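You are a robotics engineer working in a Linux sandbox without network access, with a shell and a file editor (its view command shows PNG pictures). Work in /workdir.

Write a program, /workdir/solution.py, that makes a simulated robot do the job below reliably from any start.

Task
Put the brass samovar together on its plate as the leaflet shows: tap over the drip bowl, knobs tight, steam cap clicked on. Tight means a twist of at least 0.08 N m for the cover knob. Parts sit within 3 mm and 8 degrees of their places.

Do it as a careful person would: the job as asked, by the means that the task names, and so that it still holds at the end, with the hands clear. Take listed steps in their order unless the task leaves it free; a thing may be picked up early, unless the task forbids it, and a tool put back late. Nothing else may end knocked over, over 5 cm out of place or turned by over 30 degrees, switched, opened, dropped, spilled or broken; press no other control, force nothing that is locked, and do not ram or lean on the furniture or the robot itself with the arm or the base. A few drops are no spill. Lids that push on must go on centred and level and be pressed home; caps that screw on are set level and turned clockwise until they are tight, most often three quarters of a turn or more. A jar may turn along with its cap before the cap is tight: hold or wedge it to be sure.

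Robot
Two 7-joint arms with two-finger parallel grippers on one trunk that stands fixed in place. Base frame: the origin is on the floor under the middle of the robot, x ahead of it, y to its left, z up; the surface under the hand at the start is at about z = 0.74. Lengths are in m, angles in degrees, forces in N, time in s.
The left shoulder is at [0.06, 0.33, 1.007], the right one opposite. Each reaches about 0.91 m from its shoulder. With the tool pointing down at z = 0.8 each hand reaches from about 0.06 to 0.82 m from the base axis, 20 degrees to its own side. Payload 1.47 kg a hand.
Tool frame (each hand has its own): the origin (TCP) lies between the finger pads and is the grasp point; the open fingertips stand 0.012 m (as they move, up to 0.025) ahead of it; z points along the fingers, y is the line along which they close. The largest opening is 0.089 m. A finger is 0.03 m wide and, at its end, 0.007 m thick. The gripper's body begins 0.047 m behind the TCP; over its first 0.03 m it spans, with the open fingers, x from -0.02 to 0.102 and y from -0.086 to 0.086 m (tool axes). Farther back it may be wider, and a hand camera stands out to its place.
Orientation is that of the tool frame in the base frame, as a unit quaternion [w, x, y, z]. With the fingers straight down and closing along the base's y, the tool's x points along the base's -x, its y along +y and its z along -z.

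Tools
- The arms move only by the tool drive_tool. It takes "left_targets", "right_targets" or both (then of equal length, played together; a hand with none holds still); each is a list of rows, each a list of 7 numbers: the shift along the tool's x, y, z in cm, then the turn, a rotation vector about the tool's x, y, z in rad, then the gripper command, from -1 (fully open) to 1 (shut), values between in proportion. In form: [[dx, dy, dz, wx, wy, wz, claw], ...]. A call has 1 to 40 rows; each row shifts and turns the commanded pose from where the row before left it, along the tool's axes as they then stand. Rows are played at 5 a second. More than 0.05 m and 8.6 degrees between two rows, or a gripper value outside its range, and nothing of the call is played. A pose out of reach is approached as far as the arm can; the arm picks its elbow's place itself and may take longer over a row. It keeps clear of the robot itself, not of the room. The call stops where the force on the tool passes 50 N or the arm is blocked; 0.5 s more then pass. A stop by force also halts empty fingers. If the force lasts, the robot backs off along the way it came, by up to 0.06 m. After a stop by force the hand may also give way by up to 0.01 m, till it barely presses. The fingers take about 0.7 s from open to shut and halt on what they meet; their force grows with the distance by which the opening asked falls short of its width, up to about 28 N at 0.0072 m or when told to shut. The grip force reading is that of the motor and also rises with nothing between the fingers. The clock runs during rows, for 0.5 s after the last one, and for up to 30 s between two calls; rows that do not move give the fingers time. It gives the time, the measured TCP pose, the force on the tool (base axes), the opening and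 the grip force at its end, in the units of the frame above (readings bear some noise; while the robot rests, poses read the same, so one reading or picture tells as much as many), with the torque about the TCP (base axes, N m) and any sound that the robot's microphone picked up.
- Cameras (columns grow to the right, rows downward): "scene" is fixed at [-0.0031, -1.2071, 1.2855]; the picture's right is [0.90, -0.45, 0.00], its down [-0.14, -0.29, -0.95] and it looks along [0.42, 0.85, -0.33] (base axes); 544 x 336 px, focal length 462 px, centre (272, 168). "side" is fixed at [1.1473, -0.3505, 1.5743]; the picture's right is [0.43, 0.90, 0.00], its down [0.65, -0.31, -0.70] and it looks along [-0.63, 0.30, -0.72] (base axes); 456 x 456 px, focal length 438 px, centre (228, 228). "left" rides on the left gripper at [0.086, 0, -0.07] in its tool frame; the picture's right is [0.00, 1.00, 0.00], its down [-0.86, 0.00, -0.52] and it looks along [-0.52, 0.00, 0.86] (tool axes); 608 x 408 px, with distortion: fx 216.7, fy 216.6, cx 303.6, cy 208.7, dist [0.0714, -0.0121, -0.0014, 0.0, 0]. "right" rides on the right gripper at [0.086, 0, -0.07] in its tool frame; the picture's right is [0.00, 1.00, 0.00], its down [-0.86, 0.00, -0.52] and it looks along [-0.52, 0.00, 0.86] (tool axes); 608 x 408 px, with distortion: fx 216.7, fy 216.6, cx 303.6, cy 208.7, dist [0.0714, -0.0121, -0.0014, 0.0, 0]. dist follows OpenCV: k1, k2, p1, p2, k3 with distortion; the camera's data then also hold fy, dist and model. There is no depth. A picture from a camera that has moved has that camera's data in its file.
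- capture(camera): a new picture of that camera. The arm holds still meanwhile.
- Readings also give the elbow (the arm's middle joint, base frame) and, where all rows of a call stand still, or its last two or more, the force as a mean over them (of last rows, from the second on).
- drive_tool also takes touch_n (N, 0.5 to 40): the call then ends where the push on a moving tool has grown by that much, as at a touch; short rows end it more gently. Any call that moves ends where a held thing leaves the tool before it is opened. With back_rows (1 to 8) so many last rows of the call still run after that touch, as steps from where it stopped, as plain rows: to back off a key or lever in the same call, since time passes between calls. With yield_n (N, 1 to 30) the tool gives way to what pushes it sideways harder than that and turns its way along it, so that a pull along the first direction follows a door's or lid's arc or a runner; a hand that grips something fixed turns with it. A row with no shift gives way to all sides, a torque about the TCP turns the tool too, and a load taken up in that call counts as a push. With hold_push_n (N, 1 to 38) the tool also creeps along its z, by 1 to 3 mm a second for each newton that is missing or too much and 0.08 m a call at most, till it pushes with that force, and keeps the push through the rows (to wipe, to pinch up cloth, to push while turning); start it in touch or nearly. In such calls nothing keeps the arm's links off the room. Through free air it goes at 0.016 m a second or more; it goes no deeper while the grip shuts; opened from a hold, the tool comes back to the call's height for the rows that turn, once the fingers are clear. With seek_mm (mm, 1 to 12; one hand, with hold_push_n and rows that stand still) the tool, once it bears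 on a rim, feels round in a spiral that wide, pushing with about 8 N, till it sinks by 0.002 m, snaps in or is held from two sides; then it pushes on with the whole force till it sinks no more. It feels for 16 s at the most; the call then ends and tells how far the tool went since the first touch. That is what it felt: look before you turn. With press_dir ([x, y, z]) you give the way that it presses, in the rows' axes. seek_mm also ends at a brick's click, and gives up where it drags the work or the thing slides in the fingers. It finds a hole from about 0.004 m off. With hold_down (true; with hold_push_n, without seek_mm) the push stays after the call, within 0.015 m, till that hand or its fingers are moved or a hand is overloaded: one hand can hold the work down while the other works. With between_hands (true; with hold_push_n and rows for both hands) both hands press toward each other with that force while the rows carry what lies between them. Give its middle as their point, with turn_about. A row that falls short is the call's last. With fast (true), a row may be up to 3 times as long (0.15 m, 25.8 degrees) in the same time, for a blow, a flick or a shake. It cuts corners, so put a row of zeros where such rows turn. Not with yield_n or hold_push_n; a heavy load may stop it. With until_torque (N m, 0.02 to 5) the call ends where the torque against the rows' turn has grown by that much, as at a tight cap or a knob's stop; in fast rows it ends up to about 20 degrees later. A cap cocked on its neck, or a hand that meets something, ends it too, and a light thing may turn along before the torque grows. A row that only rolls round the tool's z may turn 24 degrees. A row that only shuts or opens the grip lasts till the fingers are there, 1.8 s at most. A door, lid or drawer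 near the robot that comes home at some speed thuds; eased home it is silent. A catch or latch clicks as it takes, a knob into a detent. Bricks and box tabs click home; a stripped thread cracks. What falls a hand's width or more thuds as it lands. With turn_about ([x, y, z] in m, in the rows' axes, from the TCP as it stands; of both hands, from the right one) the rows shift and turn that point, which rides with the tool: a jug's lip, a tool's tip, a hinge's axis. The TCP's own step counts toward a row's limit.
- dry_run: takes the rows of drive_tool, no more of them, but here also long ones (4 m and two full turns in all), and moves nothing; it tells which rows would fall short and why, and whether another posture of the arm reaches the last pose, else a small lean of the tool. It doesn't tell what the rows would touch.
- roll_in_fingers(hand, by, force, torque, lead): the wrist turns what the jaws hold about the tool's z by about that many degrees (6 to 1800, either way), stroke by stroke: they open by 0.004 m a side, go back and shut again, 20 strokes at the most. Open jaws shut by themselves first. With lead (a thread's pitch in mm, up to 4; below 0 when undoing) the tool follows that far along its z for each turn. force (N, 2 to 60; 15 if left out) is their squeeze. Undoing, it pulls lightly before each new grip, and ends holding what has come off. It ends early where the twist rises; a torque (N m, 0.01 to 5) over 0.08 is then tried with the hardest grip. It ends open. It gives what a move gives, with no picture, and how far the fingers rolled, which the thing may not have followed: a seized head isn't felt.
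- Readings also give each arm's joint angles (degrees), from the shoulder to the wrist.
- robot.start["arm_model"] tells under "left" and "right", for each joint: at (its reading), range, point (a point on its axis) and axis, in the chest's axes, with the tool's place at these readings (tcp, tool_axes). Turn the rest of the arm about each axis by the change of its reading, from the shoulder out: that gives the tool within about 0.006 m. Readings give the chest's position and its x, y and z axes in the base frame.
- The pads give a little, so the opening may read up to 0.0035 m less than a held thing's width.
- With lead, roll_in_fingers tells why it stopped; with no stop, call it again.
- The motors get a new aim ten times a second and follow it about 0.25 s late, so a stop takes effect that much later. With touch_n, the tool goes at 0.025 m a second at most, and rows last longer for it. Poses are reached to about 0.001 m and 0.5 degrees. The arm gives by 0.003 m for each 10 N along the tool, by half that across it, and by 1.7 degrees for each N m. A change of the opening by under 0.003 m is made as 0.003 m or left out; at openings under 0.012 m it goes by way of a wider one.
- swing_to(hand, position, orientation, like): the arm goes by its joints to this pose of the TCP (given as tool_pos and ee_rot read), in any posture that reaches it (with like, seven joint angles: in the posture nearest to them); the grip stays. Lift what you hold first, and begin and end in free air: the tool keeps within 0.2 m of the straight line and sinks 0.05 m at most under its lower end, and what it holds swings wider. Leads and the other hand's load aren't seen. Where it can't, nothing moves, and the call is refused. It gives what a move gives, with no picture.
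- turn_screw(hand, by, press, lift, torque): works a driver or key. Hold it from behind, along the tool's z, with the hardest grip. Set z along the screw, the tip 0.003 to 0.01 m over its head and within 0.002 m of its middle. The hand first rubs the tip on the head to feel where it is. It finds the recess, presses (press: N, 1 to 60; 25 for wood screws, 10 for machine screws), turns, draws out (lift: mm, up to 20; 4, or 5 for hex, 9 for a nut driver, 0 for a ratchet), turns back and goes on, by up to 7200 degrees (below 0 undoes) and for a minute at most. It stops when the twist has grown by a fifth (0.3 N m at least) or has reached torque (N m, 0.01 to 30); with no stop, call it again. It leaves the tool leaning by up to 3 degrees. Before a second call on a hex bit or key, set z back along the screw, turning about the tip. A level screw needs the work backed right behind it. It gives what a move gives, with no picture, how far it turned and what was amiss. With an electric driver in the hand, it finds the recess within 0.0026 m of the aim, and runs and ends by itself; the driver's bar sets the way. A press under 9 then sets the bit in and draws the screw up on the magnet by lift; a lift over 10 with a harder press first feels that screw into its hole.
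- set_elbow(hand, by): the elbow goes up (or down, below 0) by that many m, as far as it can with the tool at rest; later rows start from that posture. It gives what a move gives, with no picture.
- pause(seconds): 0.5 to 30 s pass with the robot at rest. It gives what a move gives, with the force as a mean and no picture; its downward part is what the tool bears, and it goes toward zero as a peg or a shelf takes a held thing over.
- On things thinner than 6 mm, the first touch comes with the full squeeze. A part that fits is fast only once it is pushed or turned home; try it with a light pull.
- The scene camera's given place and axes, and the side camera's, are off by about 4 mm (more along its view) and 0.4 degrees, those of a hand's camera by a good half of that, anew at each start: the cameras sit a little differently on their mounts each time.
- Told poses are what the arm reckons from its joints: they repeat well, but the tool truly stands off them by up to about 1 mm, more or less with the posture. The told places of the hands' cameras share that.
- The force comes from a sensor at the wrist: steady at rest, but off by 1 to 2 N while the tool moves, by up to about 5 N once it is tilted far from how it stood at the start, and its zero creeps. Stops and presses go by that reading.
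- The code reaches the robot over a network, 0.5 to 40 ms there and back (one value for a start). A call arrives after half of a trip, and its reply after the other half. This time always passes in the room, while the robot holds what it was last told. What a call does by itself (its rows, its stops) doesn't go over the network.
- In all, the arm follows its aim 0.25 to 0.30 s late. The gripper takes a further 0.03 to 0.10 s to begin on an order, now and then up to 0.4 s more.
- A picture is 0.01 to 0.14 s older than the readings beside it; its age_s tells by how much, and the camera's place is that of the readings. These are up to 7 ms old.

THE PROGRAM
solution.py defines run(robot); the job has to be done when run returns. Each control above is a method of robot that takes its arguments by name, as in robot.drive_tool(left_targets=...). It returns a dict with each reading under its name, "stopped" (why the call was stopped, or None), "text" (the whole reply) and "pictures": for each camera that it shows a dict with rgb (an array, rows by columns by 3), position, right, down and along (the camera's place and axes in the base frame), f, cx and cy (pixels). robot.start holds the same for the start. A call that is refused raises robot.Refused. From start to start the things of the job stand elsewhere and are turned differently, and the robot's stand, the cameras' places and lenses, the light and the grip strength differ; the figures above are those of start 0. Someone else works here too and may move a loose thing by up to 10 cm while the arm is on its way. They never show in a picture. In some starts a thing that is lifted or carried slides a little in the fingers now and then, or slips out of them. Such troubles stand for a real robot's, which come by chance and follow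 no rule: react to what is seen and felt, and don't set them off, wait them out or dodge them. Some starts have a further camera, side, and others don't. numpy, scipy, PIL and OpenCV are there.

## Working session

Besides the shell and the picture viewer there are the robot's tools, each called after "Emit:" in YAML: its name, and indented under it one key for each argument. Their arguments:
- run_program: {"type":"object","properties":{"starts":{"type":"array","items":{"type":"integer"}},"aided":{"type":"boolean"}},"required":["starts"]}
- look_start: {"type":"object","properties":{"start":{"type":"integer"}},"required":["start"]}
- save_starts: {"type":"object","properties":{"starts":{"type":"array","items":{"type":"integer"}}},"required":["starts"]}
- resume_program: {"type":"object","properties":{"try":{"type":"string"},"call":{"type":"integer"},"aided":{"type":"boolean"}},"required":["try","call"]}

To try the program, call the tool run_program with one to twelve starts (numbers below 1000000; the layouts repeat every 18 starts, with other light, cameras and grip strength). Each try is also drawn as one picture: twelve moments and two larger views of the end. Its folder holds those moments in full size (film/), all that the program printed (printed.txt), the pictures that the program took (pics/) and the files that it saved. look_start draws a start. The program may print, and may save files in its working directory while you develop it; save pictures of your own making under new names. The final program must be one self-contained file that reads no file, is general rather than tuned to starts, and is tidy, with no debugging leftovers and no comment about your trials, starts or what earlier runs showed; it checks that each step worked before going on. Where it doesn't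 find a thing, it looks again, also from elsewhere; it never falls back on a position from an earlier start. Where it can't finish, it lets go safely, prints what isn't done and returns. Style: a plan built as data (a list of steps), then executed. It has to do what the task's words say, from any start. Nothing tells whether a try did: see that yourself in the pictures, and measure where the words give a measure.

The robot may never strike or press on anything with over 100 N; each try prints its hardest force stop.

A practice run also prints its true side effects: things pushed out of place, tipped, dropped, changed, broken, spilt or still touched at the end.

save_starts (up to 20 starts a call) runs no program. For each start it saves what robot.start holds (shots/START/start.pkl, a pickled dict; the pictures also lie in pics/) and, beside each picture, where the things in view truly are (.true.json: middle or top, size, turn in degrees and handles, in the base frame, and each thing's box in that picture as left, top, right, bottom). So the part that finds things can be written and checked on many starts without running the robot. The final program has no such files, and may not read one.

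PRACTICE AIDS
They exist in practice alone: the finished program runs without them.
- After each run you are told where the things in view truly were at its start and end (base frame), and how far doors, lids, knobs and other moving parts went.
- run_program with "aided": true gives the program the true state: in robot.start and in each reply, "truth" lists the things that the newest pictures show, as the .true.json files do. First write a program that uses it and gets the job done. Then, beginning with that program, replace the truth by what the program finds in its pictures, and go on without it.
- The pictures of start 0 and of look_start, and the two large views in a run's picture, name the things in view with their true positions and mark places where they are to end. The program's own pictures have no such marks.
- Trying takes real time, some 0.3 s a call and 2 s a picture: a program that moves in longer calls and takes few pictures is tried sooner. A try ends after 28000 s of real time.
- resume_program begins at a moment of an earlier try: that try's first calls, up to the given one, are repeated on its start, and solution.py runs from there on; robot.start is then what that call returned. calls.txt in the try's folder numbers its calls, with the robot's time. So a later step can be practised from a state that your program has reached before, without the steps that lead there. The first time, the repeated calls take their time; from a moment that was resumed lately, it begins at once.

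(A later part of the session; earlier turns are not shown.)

```bash
cd /workdir; ls; wc -l src/*.py dev/*; cat src/a_geometry.py src/b_parts.py
```

```text
dev
pics
runs
shots
show_true.py
solution.py
src
start0
v
      296 src/a_geometry.py
      152 src/b_parts.py
      128 src/c_hand.py
      215 src/d_views.py
       71 src/e_room.py
      234 src/f_finding.py
      263 src/g_arm.py
      130 src/h_holds.py
       68 src/i_survey.py
        9 dev/a.txt
        9 dev/b.txt
       40 dev/ba.py
       45 dev/base0.py
        5 dev/build.sh
       29 dev/c1.py
   172960 dev/cache_004_start0.pkl
   165213 dev/cache_004_start14.pkl
    62767 dev/cache_005_start0.pkl
       30 dev/crops.py
       20 dev/d1.py
       29 dev/d2.py
       27 dev/d3.py
       23 dev/d4.py
       11 dev/d5.py
       50 dev/data.py
       27 dev/e1.py
       32 dev/e2.py
       53 dev/e3.py
       13 dev/e4.py
       27 dev/e5.py
        7 dev/e6.py
       25 dev/fing0.py
       50 dev/fing1.py
       34 dev/inst.pkl
       18 dev/k2.py
        9 dev/k3.py
       19 dev/kin1.py
       11 dev/lib.py
       39 dev/ov.py
       19 dev/p1.py
        0 dev/params.json
      141 dev/pm.py
       37 dev/poses.pkl
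      862 dev/prof.out
        4 dev/s1.py
        6 dev/t1.py
       11 dev/t2.py
        7 dev/t3.py
       22 dev/t4.py
       12 dev/t5.py
       14 dev/t6.py
       14 dev/tmp.py
       28 dev/vis.py
   404365 total
from dataclasses import dataclass, field
from functools import cache, cached_property
from itertools import product

import cv2
import numpy as np
from scipy import ndimage
from scipy.linalg import block_diag
from scipy.sparse.csgraph import dijkstra
from scipy.spatial import cKDTree
from scipy.spatial.distance import cdist
from scipy.spatial.transform import Rotation

# ---------------------------------------------------------------- poses (4 x 4, metres)

MM = 0.001
X, Y, Z = np.eye(3)


def unit(v):
    v = np.asarray(v, float)
    return v / np.maximum(np.linalg.norm(v, axis=-1, keepdims=True), 1e-12)


def pose(rotation=None, place=(0, 0, 0)):
    T = np.eye(4)
    if rotation is not None:
        T[:3, :3] = rotation
    T[:3, 3] = place
    return T


def shift(*v):
    return pose(None, v if len(v) == 3 else v[0])


def spin(vector, about=(0, 0, 0)):
    R = cv2.Rodrigues(np.asarray(vector, float))[0]
    return pose(R, np.asarray(about) - R @ about)


def turn(axis, degrees, about=(0, 0, 0)):
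    return spin(unit(axis) * np.radians(degrees), about)


def inverse(T):
    return np.linalg.inv(T)


def apply(T, points):
    return np.asarray(points) @ T[:3, :3].T + T[:3, 3]


def apply_each(poses, points):
    return points @ poses[:, :3, :3].transpose(0, 2, 1) + poses[:, None, :3, 3]


def frame(y, z, place):
    """The pose with this z axis and, as nearly as can be, this y axis."""
    x = unit(np.cross(y, z))
    return pose(np.array([x, np.cross(unit(z), x), unit(z)]).T, place)


def rotation_vector(T):
    return Rotation.from_matrix(T[..., :3, :3]).as_rotvec()


def angle_between(A, B):
    cosine = (np.sum(A[..., :3, :3] * B[..., :3, :3], axis=(-1, -2)) - 1) / 2
    return np.degrees(np.arccos(np.clip(cosine, -1, 1)))


def distance(A, B):
    return np.linalg.norm(A[..., :3, 3] - B[..., :3, 3], axis=-1)


def tilt_of(T):
    return np.degrees(np.arccos(np.clip(T[2, 2], -1, 1)))


def heading(v):
    return np.degrees(np.arctan2(v[1], v[0]))


def wrap(degrees, period=360):
    return (degrees + period / 2) % period - period / 2


def align(a, b, about=(0, 0, 0)):
    """The shortest turn that takes direction a to direction b."""
    a, b = unit(a), unit(b)
    axis = np.cross(a, b)
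    if np.linalg.norm(axis) < 1e-9:
        axis = np.cross(a, X if abs(a[0]) < 0.9 else Y)
    return spin(unit(axis) * np.arccos(np.clip(a @ b, -1, 1)), about)


def between(A, B, count):
    """count poses on the straight way from A to B, B included."""
    part = np.arange(1, count + 1)[:, None] / count
    out = np.tile(np.eye(4), (count, 1, 1))
    out[:, :3, :3] = A[:3, :3] @ Rotation.from_rotvec(part * rotation_vector(inverse(A) @ B)).as_matrix()
    out[:, :3, 3] = A[:3, 3] + part * (B[:3, 3] - A[:3, 3])
    return out


# ---------------------------------------------------------------- solids (given in millimetres)

class Solid:
    """An outline that is turned about z (no span) or drawn out along z (span), placed in a part."""

    def __init__(self, colour, outline, span=None, frame=None):
        self.colour = colour
        self.outline = np.array(outline, float) * MM
        self.span = None if span is None else np.array(span, float) * MM
        self.frame = np.eye(4) if frame is None else frame
        self.sides = np.roll(self.outline, -1, 0) - self.outline
        self.lengths = np.linalg.norm(self.sides, axis=1)
        area = np.sum(self.outline[:, 0] * self.sides[:, 1] - self.outline[:, 1] * self.sides[:, 0])
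        self.normals = np.sign(area) * unit(self.sides[:, ::-1] * [1, -1])
        self.sharp = np.sum(self.normals * np.roll(self.normals, 1, 0), 1) < np.cos(np.radians(33))

    def points(self, side, along, third):
        """Points at a share along a side; third is the angle round z or the share of the span."""
        a, b = (self.outline[side] + self.sides[side] * along[:, None]).T
        if self.span is None:
            return apply(self.frame, np.stack([a * np.cos(third), a * np.sin(third), b], 1))
        return apply(self.frame, np.stack([a, b, self.span[0] + third * np.diff(self.span)], 1))

    @staticmethod
    def divide(lengths, spacing):
        """For stretches of these lengths: which stretch each sample lies on, and where on it."""
        counts = np.floor(lengths / spacing + 0.6).astype(int)
        which = np.repeat(np.arange(len(counts)), counts)
        return which, (np.arange(len(which)) - (np.cumsum(counts) - counts)[which] + 0.5) / counts[which]

    def edge_samples(self, eye, spacing):
        """Creases and outlines as seen from eye: rows of side, along, third and the way they run."""
        eye = apply(inverse(self.frame), eye)
        a, b = self.outline.T
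        found = []
        if self.span is None:
            radial, axial = self.normals.T
            with np.errstate(all='ignore'):
                cosine = (radial * a + axial * (b - eye[2])) / (radial * np.hypot(eye[0], eye[1]))
            side, share = self.divide(2 * np.pi * a, spacing)
            toward = eye[0] * np.cos(share * 2 * np.pi) + eye[1] * np.sin(share * 2 * np.pi) - a[side]
            facing = [radial[s] * toward + axial[s] * (eye[2] - b[side]) > 0 for s in (side, side - 1)]
            keep = self.sharp[side] | (facing[0] != facing[1])
            found.append((side[keep], 0 * share[keep], share[keep] * 2 * np.pi, 1))
            side, share = self.divide(self.lengths * (abs(cosine) < 1) * (a + np.roll(a, -1) > 0), spacing)
            for sign in (-1, 1):
                found.append((side, share, np.arctan2(eye[1], eye[0]) + sign * np.arccos(cosine[side]), 0))
        else:
            side, share = self.divide(self.lengths, spacing)
            found += [(side, share, 0 * share + end, 0) for end in (0, 1)]
            side, share = self.divide(abs(np.diff(self.span)) * self.sharp, spacing)
            found.append((side, 0 * share, share, 1))
        return [np.concatenate([np.broadcast_to(f[k], f[0].shape) for f in found]) for k in range(4)]

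    def edges(self, eye, spacing):
        side, along, third, way = self.edge_samples(eye, spacing)
        points = self.points(side, along, third)
        return points, unit(self.points(side, along + 1e-3 * (1 - way), third + 1e-3 * way) - points)

    def surface(self, spacing):
        side, along = self.divide(np.maximum(self.lengths, spacing), spacing)
        side, along = np.r_[side, np.arange(len(self.sides))], np.r_[along, 0 * self.lengths]
        if self.span is None:
            radius = self.outline[side, 0] + self.sides[side, 0] * along
            which, share = self.divide(np.maximum(2 * np.pi * radius, spacing * (radius > 0)), spacing)
            return self.points(side[which], along[which], share * 2 * np.pi)
        shares = np.linspace(0, 1, int(abs(np.diff(self.span)[0]) / spacing) + 2)
        return np.concatenate([self.points(side, along, 0 * along + share) for share in shares])

    @cached_property
    def corners(self):
        """Points whose convex hull is that of the solid."""
        thirds = np.arange(24) * np.pi / 12 if self.span is None else (0.0, 1.0)
        side, third = np.array(list(product(range(len(self.sides)), thirds))).T
        return self.points(side.astype(int), 0 * side, third)

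    def outline_distance(self, a, b):
        nearest, inside = np.full(a.shape, np.inf), np.zeros(a.shape, bool)
        for (a0, b0), (da, db) in zip(self.outline, self.sides):
            if db:
                inside ^= ((b0 > b) != (b0 + db > b)) & (a < a0 + (b - b0) * da / db)
            if self.span is not None or a0 or da:
                t = np.clip(((a - a0) * da + (b - b0) * db) / (da * da + db * db + 1e-18), 0, 1)
                nearest = np.minimum(nearest, np.hypot(a - a0 - t * da, b - b0 - t * db))
        return np.where(inside, -nearest, nearest)

    def distance(self, points):
        p = apply(inverse(self.frame), points)
        if self.span is None:
            return self.outline_distance(np.hypot(p[..., 0], p[..., 1]), p[..., 2])
        flat = self.outline_distance(p[..., 0], p[..., 1])
        ends = abs(p[..., 2] - self.span.mean()) - abs(np.diff(self.span)[0]) / 2
        return np.minimum(np.maximum(flat, ends), 0) + np.hypot(np.maximum(flat, 0), np.maximum(ends, 0))


def placed(x=0, y=0, z=0, axis=Z):
    return shift(x * MM, y * MM, z * MM) @ align(Z, axis)


def box(colour, xs, ys, zs, frame=None):
    return Solid(colour, [(xs[0], ys[0]), (xs[1], ys[0]), (xs[1], ys[1]), (xs[0], ys[1])], zs, frame)


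def rod(colour, radius, start, end, bore=0):
    way = np.subtract(end, start)
    length = np.linalg.norm(way)
    return Solid(colour, [(bore, 0), (radius, 0), (radius, length), (bore, length)], None, placed(*start, way))


class Shape:
    """A union of solids with a tabulated signed distance."""

    MARGIN = 0.008

    def __init__(self, *solids):
        self.solids = solids
        corners = np.concatenate([s.corners for s in solids])
        self.low, self.high = corners.min(0), corners.max(0)
        self.middle = (self.low + self.high) / 2
        self.radius = np.linalg.norm(corners - self.middle, axis=1).max()
        self.cell = max(0.0005, np.prod(self.high - self.low + 2 * self.MARGIN) ** (1 / 3) / 105)
        self.origin = self.low - self.MARGIN

    @cached_property
    def table(self):
        axes = [np.arange(a, b + self.MARGIN + self.cell, self.cell) for a, b in zip(self.origin, self.high)]
        table = np.full([len(a) for a in axes], np.inf, np.float32)
        for solid in self.solids:
            corners = solid.corners
            reach = 3 * self.MARGIN
            first = np.maximum((corners.min(0) - reach - self.origin) // self.cell, 0).astype(int)
            last = ((corners.max(0) + reach - self.origin) // self.cell + 2).astype(int)
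            for i in range(first[0], min(last[0], len(table)), 16):
                cut = (slice(i, min(i + 16, last[0])), slice(first[1], last[1]), slice(first[2], last[2]))
                grid = np.stack(np.meshgrid(*[a[c] for a, c in zip(axes, cut)], indexing='ij'), -1)
                table[cut] = np.minimum(table[cut], solid.distance(grid))
        far = (ndimage.distance_transform_edt(table > self.cell) * self.cell).astype(np.float32)
        return np.where(table < 3 * self.MARGIN, table, far)

    def distance(self, points, smooth=True):
        """Signed distance of points (part frame) from the surface."""
        index = (np.asarray(points) - self.origin) / self.cell
        inside = np.clip(index, 0, np.array(self.table.shape) - 1)
        outside = np.sqrt(np.sum((index - inside) ** 2, -1)) * self.cell
        if smooth:
            value = ndimage.map_coordinates(self.table, np.moveaxis(inside, -1, 0), order=1)
        else:
            value = self.table[tuple(np.moveaxis((inside + 0.5).astype(int), -1, 0))]
        return np.where(outside > 0, np.hypot(value, outside), value)

    def skin(self, spacing):
        """Points spread over the surface, and the solid that each belongs to."""
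        sets = [s.surface(spacing) for s in self.solids]
        points = np.concatenate(sets)
        owner = np.repeat(np.arange(len(sets)), [len(s) for s in sets])
        keep = self.distance(points) > -0.0006
        return points[keep], owner[keep]

    def hides(self, points, eye):
        """Which of the points (part frame) the shape hides from eye."""
        rays = unit(eye - points)
        offset = points - self.middle
        along = -np.sum(offset * rays, 1)
        half = np.sqrt(np.maximum(along ** 2 - np.sum(offset ** 2, 1) + self.radius ** 2, 0))
        run = np.maximum(along - half, 1.5 * self.cell)
        end = np.minimum(along + half, np.linalg.norm(eye - points, axis=1))
        hidden = np.zeros(len(points), bool)
        live = np.flatnonzero(run < end)
        stride = np.arange(6) * 1.5 * self.cell
        while len(live):
            ahead = self.distance(points[live, None] + rays[live, None] * (run[live, None] + stride)[..., None])
            hidden[live] = ahead.min(1) < -0.25 * self.cell
            run[live] += stride[-1] + np.maximum(ahead[:, -1], stride[1])
            live = live[~hidden[live] & (run[live] < end[live])]
        return hidden

    def boldness(self, points, ways, eye):
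        """How clearly these edges should show from eye: fully on the silhouette, less so within it."""
        rays = unit(points - eye)
        aside = unit(np.cross(rays, ways)) * 2.5 * self.cell
        behind = points + rays * 2 * self.radius
        inner = self.hides(np.r_[behind + aside, behind - aside], eye).reshape(2, -1).all(0)
        return np.where(inner, 0.2 if self.radius < 0.02 else 0.5, 1.0)

    def edges(self, eye, spacing, which=slice(None)):
        """The edges of these solids that are seen from eye (part frame): points and directions."""
        found = [s.edges(eye, spacing) for s in self.solids[which]]
        points, ways = (np.concatenate([f[k] for f in found]) for k in (0, 1))
        keep = ~self.hides(points, eye) & (self.distance(points) > -0.4 * self.cell)
        return points[keep], ways[keep]
# ---------------------------------------------------------------- the parts (millimetres)
# Each stands on its origin as it does in the finished samovar, whose tap points along -x.

FLAT_IN_YZ = pose(np.array([[0, 0, 1], [1, 0, 0], [0, 1, 0.0]]))
FLAT_IN_XZ = pose(np.array([[1, 0, 0], [0, 0, -1], [0, 1, 0.0]]))


def mirrored(half):
    return half + [(a, -b) for a, b in half[::-1]]


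def rods(colour, radius, corners):
    return [rod(colour, radius, a, b) for a, b in zip(corners, corners[1:])]


def side_socket(frame):
    walls = [((-11.5, 11.5), (68.3, 71)), ((-11.5, 11.5), (59, 62.7)),
             ((-11.5, -9.3), (62.7, 68.3)), ((9.3, 11.5), (62.7, 68.3))]
    return [box('brass', xs, ys, (85.4, 106), frame) for xs, ys in walls]


PLATE = Shape(
    Solid('steel', mirrored([(69.6, 14.5), (59.2, 42), (40.2, 63.5), (17, 76.3), (-10.9, 80.9), (-39.3, 76.4),
                             (-130.1, 50.8), (-144.5, 42.9), (-158.7, 26.9), (-165.4, 9.5)]), (0, 3.6)),
    rod('steel', 49.4, (0, 0, 3.6), (0, 0, 7.7), 46.4), rod('steel', 26.3, (-110, 0, 3.6), (-110, 0, 7.7), 22.5))
FOOT = Shape(Solid('brass', [(0, 0), (45, 0), (45, 7.6), (33, 13), (24, 19.7), (24, 36), (27, 50), (21.9, 50),
                             (20.6, 48.4), (20.6, 37), (0, 37)]))
BOWL = Shape(Solid('brass', [(0, 0), (21.4, 0), (21.4, 5), (19, 8), (36, 20), (36, 34), (32.8, 34), (32.8, 22.3),
                             (19, 7), (0, 7)]))
TANK = Shape(
    Solid('brass', [(0, 0), (20, 0), (20, 12), (27, 12), (44, 23), (54.3, 35.4), (59.8, 54.8), (59.8, 125), (57, 125),
                    (57, 55), (51, 36), (41, 27), (29, 23.7), (22, 23.7), (20.7, 22.4), (20.7, 14), (0, 14)]),
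    *side_socket(turn(Z, 0)), *side_socket(turn(Z, 180)),
    rod('brass', 5.8, (-56, 0, 44.7), (-80, 0, 44.7)), rod('brass', 9.4, (-89, 0, 35.7), (-89, 0, 57.7), 6.6),
    *rods('brass', 3.9, [(-98, 0, 45.2), (-109.4, 0, 42.7), (-112.3, 0, 28.3)]))
HANDLE = Shape(
    Solid('brass', [(-1.7, 0), (1.7, 0), (1.7, 21.6), (16, 21.8), (16, 25.4), (-1.7, 25.4)], (-7.7, 7.7), FLAT_IN_XZ),
    Solid('black', [(0, -25), (4.4, -25), (6.6, -22.9), (6.6, 22.9), (4.4, 25), (0, 25)], None, placed(20.7, 0, 26.6, Y)))
LEVER = Shape(
    Solid('brass', [(0, 0), (4.9, 0), (4.9, 17.8), (8, 17.8), (8, 21.3), (0, 21.3)]),
    Solid('brass', [(3, 20.5), (14.9, 33), (11, 44), (0, 50), (-11, 44), (-14.9, 33), (-3, 20.5)], (-2.7, 2.7), FLAT_IN_YZ))
TUBE = Shape(rod('copper', 20, (0, 0, 0), (0, 0, 140), 18.3))
COVER = Shape(
    Solid('brass', [(20.4, 7.5), (52, 5), (52, 0), (56.3, 0), (56.3, 5), (61, 5), (61, 8), (24.7, 10.5), (24.7, 23),
                    (20.4, 23)]),
    rod('steel', 2.4, (0, 46.5, 9), (0, 46.5, 20.3)), rod('steel', 2.4, (0, -46.5, 9), (0, -46.5, 20.3)),
    rod('brass', 4.9, (-43.3, 0, 9), (-43.3, 0, 17.1)))
CAP = Shape(Solid('steel', [(0, 9), (5.3, 9), (5.3, 1.5), (6.3, 0), (8.5, 0), (8.5, 16), (2.9, 21), (0, 21)]))
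KNOB = Shape(Solid('black', [(0, 12), (3.3, 12), (3.3, 0), (6.3, 0), (6.3, 12.2), (10.5, 15.9), (10.5, 25.8),
                             (6.8, 30), (0, 30)]))
CROWN = Shape(Solid('brass', [(20.5, 0), (24, 0), (24, 11.4), (30, 23.2), (30, 36), (27.7, 36), (26.5, 34.5),
                              (26.5, 26), (16.8, 26), (16.8, 12), (20.5, 12)]))
POT = Shape(
    Solid('white', [(0, 0), (25.5, 0), (25.5, 6), (31.4, 13), (37, 20), (40, 27), (41, 34), (40.6, 40), (38.6, 45.5),
                    (33.4, 52), (25.6, 58.5), (19.9, 58.5), (34, 45), (37, 34), (32, 20), (22, 9), (0, 9)]),
    rod('blue', 25.6, (0, 0, 58.5), (0, 0, 68), 19.9), rod('blue', 41.3, (0, 0, 31), (0, 0, 37), 39),
    *rods('white', 5, [(0, 39, 28.2), (0, 53.7, 36.5), (0, 62.1, 59.1)]),
    *rods('white', 4, [(0, -34, 50), (0, -56, 52), (0, -64, 42), (0, -57, 31), (0, -39, 25)]))
LID = Shape(Solid('white', [(0, 0), (19, 0), (19, 7), (24, 7), (24, 10), (7, 16.1), (0, 16.1)]),
            Solid('blue', [(0, 16.1), (6.1, 16.1), (7.4, 27.8), (3.9, 31), (0, 31)]))
BOARD = Shape(box('wood', (-170, 170), (-440, 440), (-12, 0)),
              box('wood', (-13, 13), (384, 394), (0, 19)), box('wood', (-13, 13), (-394, -384), (0, 19)),
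              rod('wood', 16.5, (100, 380, 0), (100, 380, 15)), rod('wood', 11, (-100, 380, 0), (-100, 380, 17)),
              rod('wood', 26, (85, 217, 0), (85, 217, 9), 21))
LEAFLET = Shape(Solid('white', [(-96, 0), (96, 0), (56, 265)], (-210, 210), FLAT_IN_XZ))
PAD = Shape(box('black', (-15, 15), (0, 7.3), (-12, 0)), box('black', (-15.5, 15.5), (0, 13), (-45, -11)),
            box('black', (-10, 10), (1, 24), (-70, -45)))


@dataclass(eq=False)
class Kind:
    """A sort of thing. cue: the colour that gives it away; turns: how many alike ways it has about its z (0: any);
    tilts: the leans about its y in which it may lie; body: so many of its first solids are round about z."""
    name: str
    shape: Shape
    cue: str
    turns: int
    tilts: tuple = (0,)
    body: int = 0

    @cached_property
    def core(self):
        """The same without what sticks out from its round body."""
        if not self.body:
            return self
        return Kind(self.name, Shape(*self.shape.solids[:self.body]), self.cue, 0, self.tilts)

    @cached_property
    def skin(self):
        return self.shape.skin(max(0.004, self.shape.radius / 7))[0]

    @cached_property
    def rests(self):
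        """The orientations in which to look for it."""
        found = []
        for tilt in self.tilts:
            period = 360 if tilt % 180 else 360 // (self.turns or 360)
            found += [turn(Z, yaw) @ turn(Y, tilt) for yaw in range(0, period, 15)]
        return np.array(found)

    @cached_property
    def symmetries(self):
        return np.array([turn(Z, angle) for angle in range(0, 360, 360 // (self.turns or 24))])

    @cache
    def outline(self, number):
        """Forty-eight of its edge points and their directions, as seen from this one of the COMPASS directions."""
        eye = self.shape.middle + COMPASS[number] * (0.25 + self.shape.radius)
        points, ways = self.shape.edges(eye, self.shape.radius / 14)
        length = np.linalg.norm(np.cross(ways, COMPASS[number]), axis=1) * self.shape.boldness(points, ways, eye)
        chosen = np.searchsorted(np.cumsum(length), (np.arange(48) + 0.5) / 48 * length.sum())
        return points[chosen], ways[chosen]


def spread_directions(count):
    height = 1 - (2 * np.arange(count) + 1) / count
    angle = np.arange(count) * np.pi * (3 - np.sqrt(5))
    width = np.sqrt(1 - height ** 2)
    return np.stack([width * np.cos(angle), width * np.sin(angle), height], 1)


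COMPASS = spread_directions(200)


@dataclass(eq=False)
class Thing:
    name: str
    kind: Kind
    at: np.ndarray = None

    @property
    def middle(self):
        return apply(self.at, self.kind.shape.middle)


KINDS = {kind.name: kind for kind in (
    Kind('board', BOARD, 'wood', 1),
    Kind('leaflet', LEAFLET, 'white', 1),
    Kind('pad', PAD, 'black', 1),
    Kind('plate', PLATE, 'steel', 1),
    Kind('foot', FOOT, 'brass', 0, (0, 113, 180)),
    Kind('bowl', BOWL, 'brass', 0, (0, 30, 180)),
    Kind('tank', TANK, 'brass', 1, (0, 43, 90), 1),
    Kind('handle', HANDLE, 'black', 1, (0, 22, 43, 63, 90, 120, 145, 160, 200, 270, 325)),
    Kind('lever', LEVER, 'brass', 2, (0, 85)),
    Kind('tube', TUBE, 'copper', 0, (0, 90)),
    Kind('cover', COVER, 'brass', 1, (0, 160), 1),
    Kind('cap', CAP, 'steel', 0, (0, 90, 130)),
    Kind('knob', KNOB, 'black', 0, (0, 70, 90, 130, 180)),
    Kind('crown', CROWN, 'brass', 0, (0, 29, 80, 180)),
    Kind('pot', POT, 'blue', 1, (0, 45, 100), 3),
    Kind('lid', LID, 'blue', 0, (0, 25, 130)))}
```

```bash
cd /workdir; cat src/c_hand.py src/d_views.py src/e_room.py
```

```text
# ---------------------------------------------------------------- the hand and the arm

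OPEN = 0.0889
DOWN = pose(np.diag([-1.0, 1.0, -1.0]))


def fingertip(gap):
    """How far the fingertips stand ahead of the TCP at this opening."""
    return np.sqrt(0.055 ** 2 - (0.035465 - (OPEN - gap) / 2) ** 2) - 0.030


def balls(rows):
    """Rows of x, y, z and radius, from millimetres."""
    return np.array(rows, float) * MM


# One finger: y counts from its pad, z from its tip.
FINGER = balls([(x, y, z, 1.5) for y, z in ((1.5, -1.5), (5.8, -1.5), (5.8, -6.5)) for x in np.linspace(-13.5, 13.5, 7)]
               + [(x, y, z, 1.5) for y, zs in ((1.5, range(-7, -44, -6)), (11.5, range(-12, -44, -7)))
                  for z in zs for x in np.linspace(-13.5, 13.5, 5)])
HAND_BODY = balls([(x, y, -59, 13) for x in (-15, 15) for y in range(-40, 41, 16)]
                  + [(0, y, z, r) for y in (-22, 22) for z, r in ((-78, 33), (-100, 36), (-125, 36))]
                  + [(0, 0, -150, 45), (0, 0, -175, 54), (-43, 0, -91, 25), (-43, 0, -109, 25), (96, 0, -84, 27),
                     (72, 0, -100, 14), (55, 0, -110, 14)])
HAND_BULK = balls([(0, -45, -10, 30), (0, 45, -10, 30), (0, 0, -80, 55), (96, 0, -84, 27), (-43, 0, -100, 25)])


@cache
def hand_balls(gap):
    """Balls that stand for the hand at this opening (tool frame); the fingers' come first."""
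    neck = np.array([0, gap / 2 + 0.012, fingertip(gap) - 0.053, 0.012])
    corner = np.array([0, 0.042 + 0.405 * gap, -0.04 - 0.35 * gap, 0.012])
    links = np.r_[np.linspace(neck, corner, 4), [(corner + (0, 0.045, -0.088, 0.012)) / 2]]
    finger = FINGER + (0, gap / 2, fingertip(gap), 0)
    return np.r_[finger, finger * (1, -1, 1, 1), links, links * (1, -1, 1, 1), HAND_BODY]


class Chain:
    """The kinematics of one arm in the base frame; joint angles in degrees, in batches."""

    EASY = np.array([0, 10, 0, 80, 0, 55, 0.0])
    SCOPE = np.array([110, 90, 55, 110, 150, 110, 400.0])
    MARGIN = 8

    def __init__(self, model, chest):
        self.zero = np.array(model['at'])
        self.low, self.high = np.array(model['range']).T
        self.high[3] = min(self.high[3], 157)
        self.points = apply(chest, model['point'])
        self.axes = unit(np.array(model['axis']) @ chest[:3, :3].T)
        self.tool = chest @ pose(Rotation.from_matrix(np.transpose(model['tool_axes'])).as_matrix(), model['tcp'])
        self.skew = np.cross(np.eye(3), self.axes[:, None])
        spread = np.array([110, 70, 45, 68, 165, 100, 0])
        self.seeds = self.EASY + np.random.default_rng(0).uniform(-1, 1, (12000, 7)) * spread
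        self.seed_tools = np.concatenate([self.forward(part)[0] for part in np.split(self.seeds, 12)])
        self.seed_tree = cKDTree(self.features(self.seed_tools))

    @staticmethod
    def features(tools):
        return np.c_[tools[:, :3, 3] - 0.2 * tools[:, :3, 2], 0.2 * tools[:, :3, 2]]

    def forward(self, joints):
        """Tool poses, and the points and axes of all joints."""
        angles = np.radians(joints - self.zero)[..., None, None]
        links = np.zeros((len(joints), 7, 4, 4))
        links[..., :3, :3] = np.eye(3) + np.sin(angles) * self.skew + (1 - np.cos(angles)) * (self.skew @ self.skew)
        links[..., :3, 3] = self.points - np.einsum('njab,jb->nja', links[..., :3, :3], self.points)
        links[..., 3, 3] = 1
        for j in range(1, 7):
            links[:, j] = links[:, j - 1] @ links[:, j]
        points = np.einsum('njab,jb->nja', links[..., :3, :3], self.points) + links[..., :3, 3]
        return links[:, 6] @ self.tool, points, np.einsum('njab,jb->nja', links[..., :3, :3], self.axes)

    def step(self, joints, targets, damping=1e-4, wish=0):
        """The joint motion toward the targets that is nearest to wish; how far off they are; the arm's agility."""
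        tools, points, axes = self.forward(joints)
        relative = targets[:, :3, :3] @ tools[:, :3, :3].transpose(0, 2, 1)
        axis = relative[:, (2, 0, 1), (1, 2, 0)] - relative[:, (1, 2, 0), (2, 0, 1)]
        angle = np.radians(angle_between(targets, tools))[:, None]
        error = np.c_[targets[:, :3, 3] - tools[:, :3, 3], 0.2 * unit(axis) * angle]
        slopes = np.concatenate([np.cross(axes, tools[:, None, :3, 3] - points), 0.2 * axes], 2)
        normal = np.linalg.inv(slopes.transpose(0, 2, 1) @ slopes + damping * np.eye(6))
        wish = np.radians(wish + 0 * joints)
        motion = wish + (slopes @ normal @ (error - np.einsum('nj,njk->nk', wish, slopes))[..., None])[..., 0]
        return np.degrees(motion), np.linalg.norm(error, axis=1), np.trace(normal, axis1=1, axis2=2) ** -0.5

    def crowding(self, joints):
        """How far each joint has gone into the last 30 degrees of its range, with the sign of that end."""
        return np.maximum(joints - self.high + 30, 0) + np.minimum(joints - self.low - 30, 0)

    def strain(self, joints):
        return np.sum(((joints - self.EASY) / self.SCOPE) ** 2 + (self.crowding(joints) / 25) ** 2, -1)

    def follow(self, joints, targets, rounds=4):
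        """Move to nearby targets as the robot itself does; tells too where that goes well."""
        for _ in range(rounds):
            motion, miss, agility = self.step(joints, targets)
            joints = joints + motion * np.minimum(1, 15 / np.maximum(abs(motion).max(1, keepdims=True), 1e-9))
        inside = np.all((joints > self.low + self.MARGIN) & (joints < self.high - self.MARGIN), 1)
        return joints, inside & (miss < 0.001) & (agility > 0.025)

    def solve(self, targets, tries=3):
        """Easy postures for the targets: the joints, and the number of the target that each reaches."""
        nearest = self.seed_tree.query(self.features(targets), tries)[1].ravel()
        which = np.repeat(np.arange(len(targets)), tries)
        targets, joints = targets[which], self.seeds[nearest]
        roll = inverse(self.seed_tools[nearest]) @ targets
        sense = np.sign(self.axes[6] @ self.tool[:3, 2])
        joints[:, 6] += sense * np.degrees(np.arctan2(roll[:, 1, 0] - roll[:, 0, 1], roll[:, 0, 0] + roll[:, 1, 1]))
        for _ in range(10):
            joints = wrap(joints)
            wish = -1200 * (joints - self.EASY) / self.SCOPE ** 2 - 0.5 * self.crowding(joints)
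            motion = self.step(joints, targets, 1e-3, wish)[0]
            joints = joints + motion * np.minimum(1, 30 / np.maximum(abs(motion).max(1, keepdims=True), 1e-9))
        joints, good = self.follow(wrap(joints), targets, 3)
        return joints[good], which[good]

    LIMB_RADII = np.array([85] * 5 + [85, 75, 65, 60, 58, 58, 60, 55]) * MM

    def limbs(self, joints):
        """Tool poses and the middles of balls along the upper arm (five), forearm and wrist."""
        tools, points, axes = self.forward(joints)
        shoulder, elbow, wrist = points[:, 1], points[:, 3], points[:, 5]
        bend = wrist + axes[:, 4] * np.sum((elbow - wrist) * axes[:, 4], 1, keepdims=True) * 0.8
        corner = tools[:, :3, 3] - 0.245 * tools[:, :3, 2]
        middles = np.r_[np.linspace(shoulder, elbow, 5), [(elbow + bend) / 2], np.linspace(bend, wrist, 5),
                        [corner, corner + 0.04 * tools[:, :3, 2]]]
        return tools, middles.transpose(1, 0, 2)
# ---------------------------------------------------------------- pictures

def sample(image, pixels):
    """Bilinear values of an image at pixel positions (..., 2)."""
    flat = (pixels.reshape(-1, 2) - 0.5).astype(np.float32)
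    flat = np.concatenate([flat, np.zeros((1024 - len(flat) % 1024, 2), np.float32)]).reshape(-1, 1024, 2)
    values = cv2.remap(image, flat, None, cv2.INTER_LINEAR, borderMode=cv2.BORDER_REPLICATE)
    return values.reshape(-1, *image.shape[2:])[:pixels.size // 2].reshape(*pixels.shape[:-1], *image.shape[2:])


def fill_hull(mask, pixels, margin):
    hull = cv2.convexHull(pixels.astype(np.int32))
    cv2.fillConvexPoly(mask, hull, 0)
    cv2.polylines(mask, [hull], True, 0, margin)


def in_sight(eye, points, things, balls):
    """Which points neither these things nor these balls (rows of x, y, z, radius) hide from eye."""
    rays, ranges = unit(points - eye), np.linalg.norm(points - eye, axis=1)
    middles = balls[:, :3] - eye
    along = np.clip(rays @ middles.T, 0, ranges[:, None])
    seen = np.all(np.sum(middles ** 2, 1) - 2 * along * (rays @ middles.T) + along ** 2 > balls[:, 3] ** 2, 1)
    for thing in things:
        along = np.clip(rays @ (thing.middle - eye), 0, ranges)
        near = seen & (np.linalg.norm(eye + rays * along[:, None] - thing.middle, axis=1) < thing.kind.shape.radius)
        if near.any():
            back = inverse(thing.at)
            seen[near] = ~thing.kind.shape.hides(apply(back, points[near]), apply(back, eye))
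    return seen


def ramp(value, start, end):
    return np.clip((value - start) / (end - start), 0, 1)


@dataclass
class Camera:
    """What is learnt about a hand's camera: where it sits in the tool frame, and how it shows the board's wood."""
    mount: np.ndarray
    wood: tuple = (210, 180, 150)


class View:
    """A picture with its camera's pose and lens. free masks what the camera's own hand leaves to be seen;
    fingers and balls stand for the other arm."""

    def __init__(self, picture, camera, tool):
        self.rgb = np.ascontiguousarray(picture['rgb'][..., :3])
        self.focal = np.array([picture['f'], picture.get('fy', picture['f'])])
        self.centre = np.array([picture['cx'], picture['cy']])
        self.lens = picture.get('dist', np.zeros(5))
        self.camera, self.tool, self.eye = camera, tool, tool @ camera.mount
        self.free = np.zeros(self.rgb.shape[:2], np.uint8)
        self.free[3:-3, 3:-3] = 1
        self.fingers, self.balls = [], np.zeros((0, 4))
        self.grains, self.tints = {}, {}

    def tint(self, colour):
        """How much each pixel looks like this colour, from 0 to 100. Steel is whatever stands out in grey."""
        if colour not in self.tints:
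            smooth = cv2.GaussianBlur(self.rgb, (0, 0), 0.8)
            tones = np.log((smooth + np.float32(12)) / (np.float32(self.camera.wood) + 12))
            warm, yellow, light = tones[..., 0] - tones[..., 1], tones[..., 1] - tones[..., 2], tones.mean(2)
            around = cv2.resize(cv2.medianBlur(smooth[::4, ::4], 21), self.free.shape[::-1])
            odd = np.log((smooth + np.float32(12)) / (around + np.float32(12)))
            share = {
                'brass': lambda: np.maximum(ramp(yellow, 0.3, 0.7), ramp(odd.mean(2), 0.05, 0.15) * ramp(yellow, -0.1, 0)),
                'copper': lambda: ramp(warm - 0.12 * yellow, 0.25, 0.4),
                'black': lambda: ramp(odd.mean(2), -0.25, -0.7) * ramp(yellow, 0.9, 0.5),
                'blue': lambda: ramp(yellow, -0.22, -0.38),
                'white': lambda: ramp(yellow, -0.03, -0.1) * ramp(warm - 0.2 * light, -0.19, -0.14) * ramp(light, -0.6, -0.3),
                'steel': lambda: ramp(abs(odd).max(2), 0.1, 0.25) * ramp(yellow, 0.2, 0.05) * ramp(light, -1, -0.6)}[colour]()
            self.tints[colour] = np.uint8(100 * share)
        return self.tints[colour]

    def project(self, points):
        p = (points - self.eye[:3, 3]) @ self.eye[:3, :3]
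        depth = np.maximum(p[..., 2], 1e-4)
        x, y = p[..., 0] / depth, p[..., 1] / depth
        k1, k2, p1, p2, k3 = self.lens
        r2 = np.minimum(x * x + y * y, 3.5)
        gain = 1 + r2 * (k1 + r2 * (k2 + r2 * k3))
        u = x * gain + 2 * p1 * x * y + p2 * (r2 + 2 * x * x)
        v = y * gain + 2 * p2 * x * y + p1 * (r2 + 2 * y * y)
        return np.clip(np.stack([u, v], -1) * self.focal + self.centre, -3000, 3000)

    def shows(self, pixels):
        rows, columns = self.free.shape
        return self.free[np.clip(pixels[..., 1], 0, rows - 1).astype(int),
                         np.clip(pixels[..., 0], 0, columns - 1).astype(int)] > 0

    def sees(self, points, things=()):
        """Which points lie in the picture and are not hidden by the arms or by these things."""
        seen = self.shows(self.project(points))
        seen[seen] = in_sight(self.eye[:3, 3], points[seen], (*self.fingers, *things), self.balls)
        return seen

    def grain(self, blur):
        """The strength and doubled angle of the edges at each pixel, as two numbers of up to 100."""
        if blur not in self.grains:
            smooth = cv2.GaussianBlur(self.rgb.astype(np.float32), (0, 0), 0.7 + 0.3 * blur)
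            level = cv2.GaussianBlur(smooth.mean(2), (0, 0), 2) + 30
            across, down = (cv2.Sobel(smooth, -1, k, 1 - k) / (8 * level[..., None]) for k in (1, 0))
            tensor = np.dstack([(across ** 2 - down ** 2).sum(2), (2 * across * down).sum(2)])
            tensor /= np.linalg.norm(tensor, axis=2, keepdims=True) + (0.06 / (1 + 0.3 * blur)) ** 2
            if blur:
                tensor = cv2.GaussianBlur(tensor, (0, 0), 0.7 * blur)
            self.grains[blur] = np.round(100 * tensor).astype(np.int8).reshape(-1, 2).T.copy()
        return self.grains[blur]

    @cached_property
    def bustle(self):
        """How thickly edges lie about each pixel, from 0 to 100."""
        strength = np.hypot(*self.grain(0).astype(np.float32)).reshape(self.free.shape)
        return np.uint8(100 * ramp(cv2.GaussianBlur(strength, (0, 0), 2), 10, 40))

    def agreement(self, pixels, normals, blur):
        """How well the picture's edges at these pixels run across these normals, from -1 to 1."""
        columns = self.free.shape[1]
        index = pixels[..., 1].astype(np.int32) * columns + pixels[..., 0].astype(np.int32)
        upright, slanted = (plane.take(index, mode='clip') for plane in self.grain(blur))
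        a, b = normals.T.astype(np.float32)
        return upright * ((a * a - b * b) / 100) + slanted * (a * b / 50)

    def normals(self, points, ways):
        pixels = self.project(points)
        return pixels, unit(self.project(points + ways * 1e-4) - pixels)[..., ::-1] * [1, -1]

    def pixel_size(self, point):
        return np.linalg.norm(point - self.eye[:3, 3]) / self.focal[0]

    def edge_frames(self, points, ways):
        """Pixels, normals in the picture, and how far each edge moves along its normal per metre."""
        pixels = self.project(points)
        slopes = (self.project(points[:, None] + np.eye(3) * 1e-4) - pixels[:, None]) / 1e-4
        normals = unit(np.einsum('nk,nkj->nj', ways, slopes))[:, ::-1] * [1, -1]
        return pixels, normals, np.einsum('nkj,nj->nk', slopes, normals)

    def edge_peaks(self, pixels, normals, reach):
        """Along each normal, the four strongest steps in colour: their offsets and strengths (0 to 1)."""
        offsets = np.arange(-reach - 1.5, reach + 1.6, 0.5)
        across = normals[:, ::-1] * [1, -1]
        grid = pixels[:, None] + normals[:, None] * offsets[:, None]
        profile = sum(sample(self.rgb, grid + across[:, None] * k).astype(np.float32) for k in (-1, 0, 1)) / 3
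        step = np.linalg.norm(profile[:, 3:] - profile[:, :-3], axis=2)
        level = (profile[:, 3:] + profile[:, :-3]).mean(2) / 2 + 40
        left, mid, right = step[:, :-2], step[:, 1:-1], step[:, 2:]
        contrast = np.where((mid > left) & (mid >= right), mid / level[:, 1:-1], 0)
        place = offsets[1:-4] + 0.75 + 0.25 * (left - right) / np.minimum(left - 2 * mid + right, -1e-3)
        best = np.argsort(-contrast, 1)[:, :4]
        contrast = np.take_along_axis(contrast, best, 1) ** 2
        return np.where(contrast > 0, np.take_along_axis(place, best, 1), 0), contrast / (contrast + 0.15 ** 2)


def mask_hand(view, gap):
    """Mask the fingers, links and palm of the hand that carries the camera."""
    links = hand_balls(gap)[2 * len(FINGER):][:5]
    for side in (view.tool, view.tool @ turn(Z, 180)):
        for solid in PAD.solids:
            fill_hull(view.free, view.project(apply(side @ shift(0, gap / 2, fingertip(gap)), solid.corners)), 4)
        fill_hull(view.free, view.project(apply(side, (links[:, None, :3] + 0.017 * COMPASS[::8]).reshape(-1, 3))), 4)
    view.free[372:] = 0


def belief(place=0.02, angle=20.0, axes=np.eye(3)):
    """The spread of a pose (m and degrees, along these axes) as a covariance."""
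    spread = np.zeros((6, 6))
    spread[:3, :3] = axes * np.square(place) @ axes.T
    spread[3:, 3:] = axes * np.square(np.radians(angle)) @ axes.T
    return spread


def solve_edges(slopes, offsets, strengths, prior, drift, blur):
    """Robust least squares: the change that moves model edges onto the steps found near them."""
    change = np.zeros(slopes.shape[1])
    for width in (blur, blur, blur * 0.7, blur * 0.5, blur * 0.5):
        miss = offsets - (slopes @ change)[:, None]
        weights = strengths * np.exp(-0.5 * (miss / width) ** 2)
        weights /= np.maximum(weights.sum(1, keepdims=True), 1)
        normal = (slopes.T * weights.sum(1)) @ slopes
        change += np.linalg.solve(normal + prior, slopes.T @ (weights * miss).sum(1) - prior @ (drift + change))
    miss = offsets - (slopes @ change)[:, None]
    return change, (strengths * np.exp(-0.5 * (miss / 0.8) ** 2)).max(1), normal


MOUNT = pose(np.array([[0, -0.85595, -0.51706], [1, 0, 0], [0, -0.51706, 0.85595]]), (0.0855, 0, -0.07))

# The outline of an open finger as its hand's camera sees it: from, to (mm; y counts from the pad), samples.
FINGER_OUTLINE = [((12, 0, 11.56), (-11, 0, 11.56), 12), ((-14.54, 0, 7), (-14.54, 0, -25), 24),
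                  ((15, 2, 11.2), (15, 5, 11.2), 6), ((15, 7.31, 9), (15, 7.31, -3), 12),
                  ((15, 8.3, -8), (15, 8.3, -24), 16)]


def calibrate_mount(pictures):
    """Where a hand's camera truly sits in the tool frame, from the open fingers in its pictures."""
    lines = [(np.linspace(a, b, n) * MM + Y * OPEN / 2) * [1, side, 1] for a, b, n in FINGER_OUTLINE for side in (-1, 1)]
    points = np.concatenate(lines)
    ways = np.concatenate([np.tile(unit(line[-1] - line[0]), (len(line), 1)) for line in lines])
    views = [View(picture, Camera(MOUNT), np.eye(4)) for picture in pictures]
    prior = np.linalg.inv(belief((0.0012, 0.0012, 0.003), 0.15, MOUNT[:3, :3])) * 0.3 * len(views)

    def settle(offset):
        drift = np.r_[MOUNT[:3, :3] @ offset * MM, 0, 0, 0]
        for reach, blur in ((7, 4), (5, 3), (4, 2), (3, 1.5), (3, 1), (3, 1)):
            rows = []
            for view in views:
                view.eye = shift(drift[:3]) @ spin(drift[3:], MOUNT[:3, 3]) @ MOUNT
                pixels, normals, slopes = view.edge_frames(points, ways)
                offsets, strengths = view.edge_peaks(pixels, normals, reach)
                rows.append((-np.c_[slopes, np.cross(points - view.eye[:3, 3], slopes)], offsets, strengths ** 3))
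            change, support, _ = solve_edges(*map(np.concatenate, zip(*rows)), prior, drift, blur)
            drift += change
        return support.mean(), shift(drift[:3]) @ spin(drift[3:], MOUNT[:3, 3]) @ MOUNT

    return max(map(settle, product((-2, 0, 2), (-1.5, 1.5), (-4.5, 0, 4.5))), key=lambda found: found[0])[1]
# ---------------------------------------------------------------- keeping clear

FAR = 0.04


class Setback(Exception):
    """A move or a check did not come out as meant."""


class Room:
    """The table, the counter on its left, the robot's mast and the things whose places are known.
    clutter is how high things that are not yet known may stand."""

    def __init__(self):
        self.table = 0.74
        self.clutter = 0.16
        self.counter = 0.52
        self.things = []

    def known(self, but=None):
        """The things whose places are known, apart from one and from stand-ins of it."""
        return [t for t in self.things if t.at is not None and (but is None or t.name != but.name)]

    def drop(self, thing):
        """How far a thing is from what would bear it; below 0 where it overlaps that."""
        skin = apply(thing.at, thing.kind.skin)[None]
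        return self.clearance(skin, np.zeros(skin.shape[1]), [t for t in self.things if t.name == thing.name])[0]

    def floors(self, place, reach):
        """The heights at which something near this place may rest."""
        around = np.array([(x, y, 0) for x in (-1, 1) for y in (-1, 1)]) * (reach + 0.01) + (*place[:2], self.table + 0.008)
        on_board = self.clearance(around[:, None], np.zeros(1)) < 0
        return sorted({self.table + 0.012 * on for on in on_board})

    def clearance(self, middles, radii, skip=()):
        """For each set of balls (sets, balls, 3), its least distance from anything, up to FAR."""
        x, y, z = np.moveaxis(middles, -1, 0)
        fixed = np.minimum(np.minimum(z - self.table - self.clutter, np.hypot(x, y) - 0.05), np.maximum(self.counter - y, z - 1.25))
        least = np.minimum((fixed - radii).min(1), FAR)
        low, high = middles.min(1), middles.max(1)
        for thing in self.things:
            if thing.at is None or thing in skip:
                continue
            shape = thing.kind.shape
            half = (shape.high - shape.low) / 2
            reach = abs(thing.at[:3, :3]) @ half + FAR + radii.max()
            rows = np.flatnonzero(np.all((high > thing.middle - reach) & (low < thing.middle + reach), 1))
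            local = apply(inverse(thing.at), middles[rows])
            i, j = np.nonzero((abs(local - shape.middle) - half).max(-1) < FAR + radii)
            np.minimum.at(least, rows[i], shape.distance(local[i, j]) - radii[j])
        return least

    def hand_room(self, tools, gap, skip=()):
        """The hand's clearance at these poses; its fingers may come nearer to things than the rest of it."""
        hand, fingers = hand_balls(round(gap, 3)), 2 * len(FINGER)
        least = np.zeros(len(tools))
        for first in range(0, len(tools), 300):
            middles = apply_each(tools[first:first + 300], hand[:, :3])
            least[first:first + 300] = np.minimum(self.clearance(middles[:, :fingers], hand[:fingers, 3], skip),
                                                  self.clearance(middles[:, fingers:], hand[fingers:, 3], skip) / 3)
        return least


def ball_clearance(middles, radii, others):
    """For each set of balls, its least distance from the other balls (rows of x, y, z, radius), up to FAR."""
    least = np.full(len(middles), FAR)
    for group in np.array_split(others, len(others) // 40 + 1):
        low, high = (group[:, :3] - group[:, 3:]).min(0), (group[:, :3] + group[:, 3:]).max(0)
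        i, j = np.nonzero(np.maximum(low - middles, middles - high).max(-1) < FAR + radii)
        np.minimum.at(least, i, (cdist(middles[i, j], group[:, :3]) - group[:, 3]).min(1) - radii[j])
    return least
```

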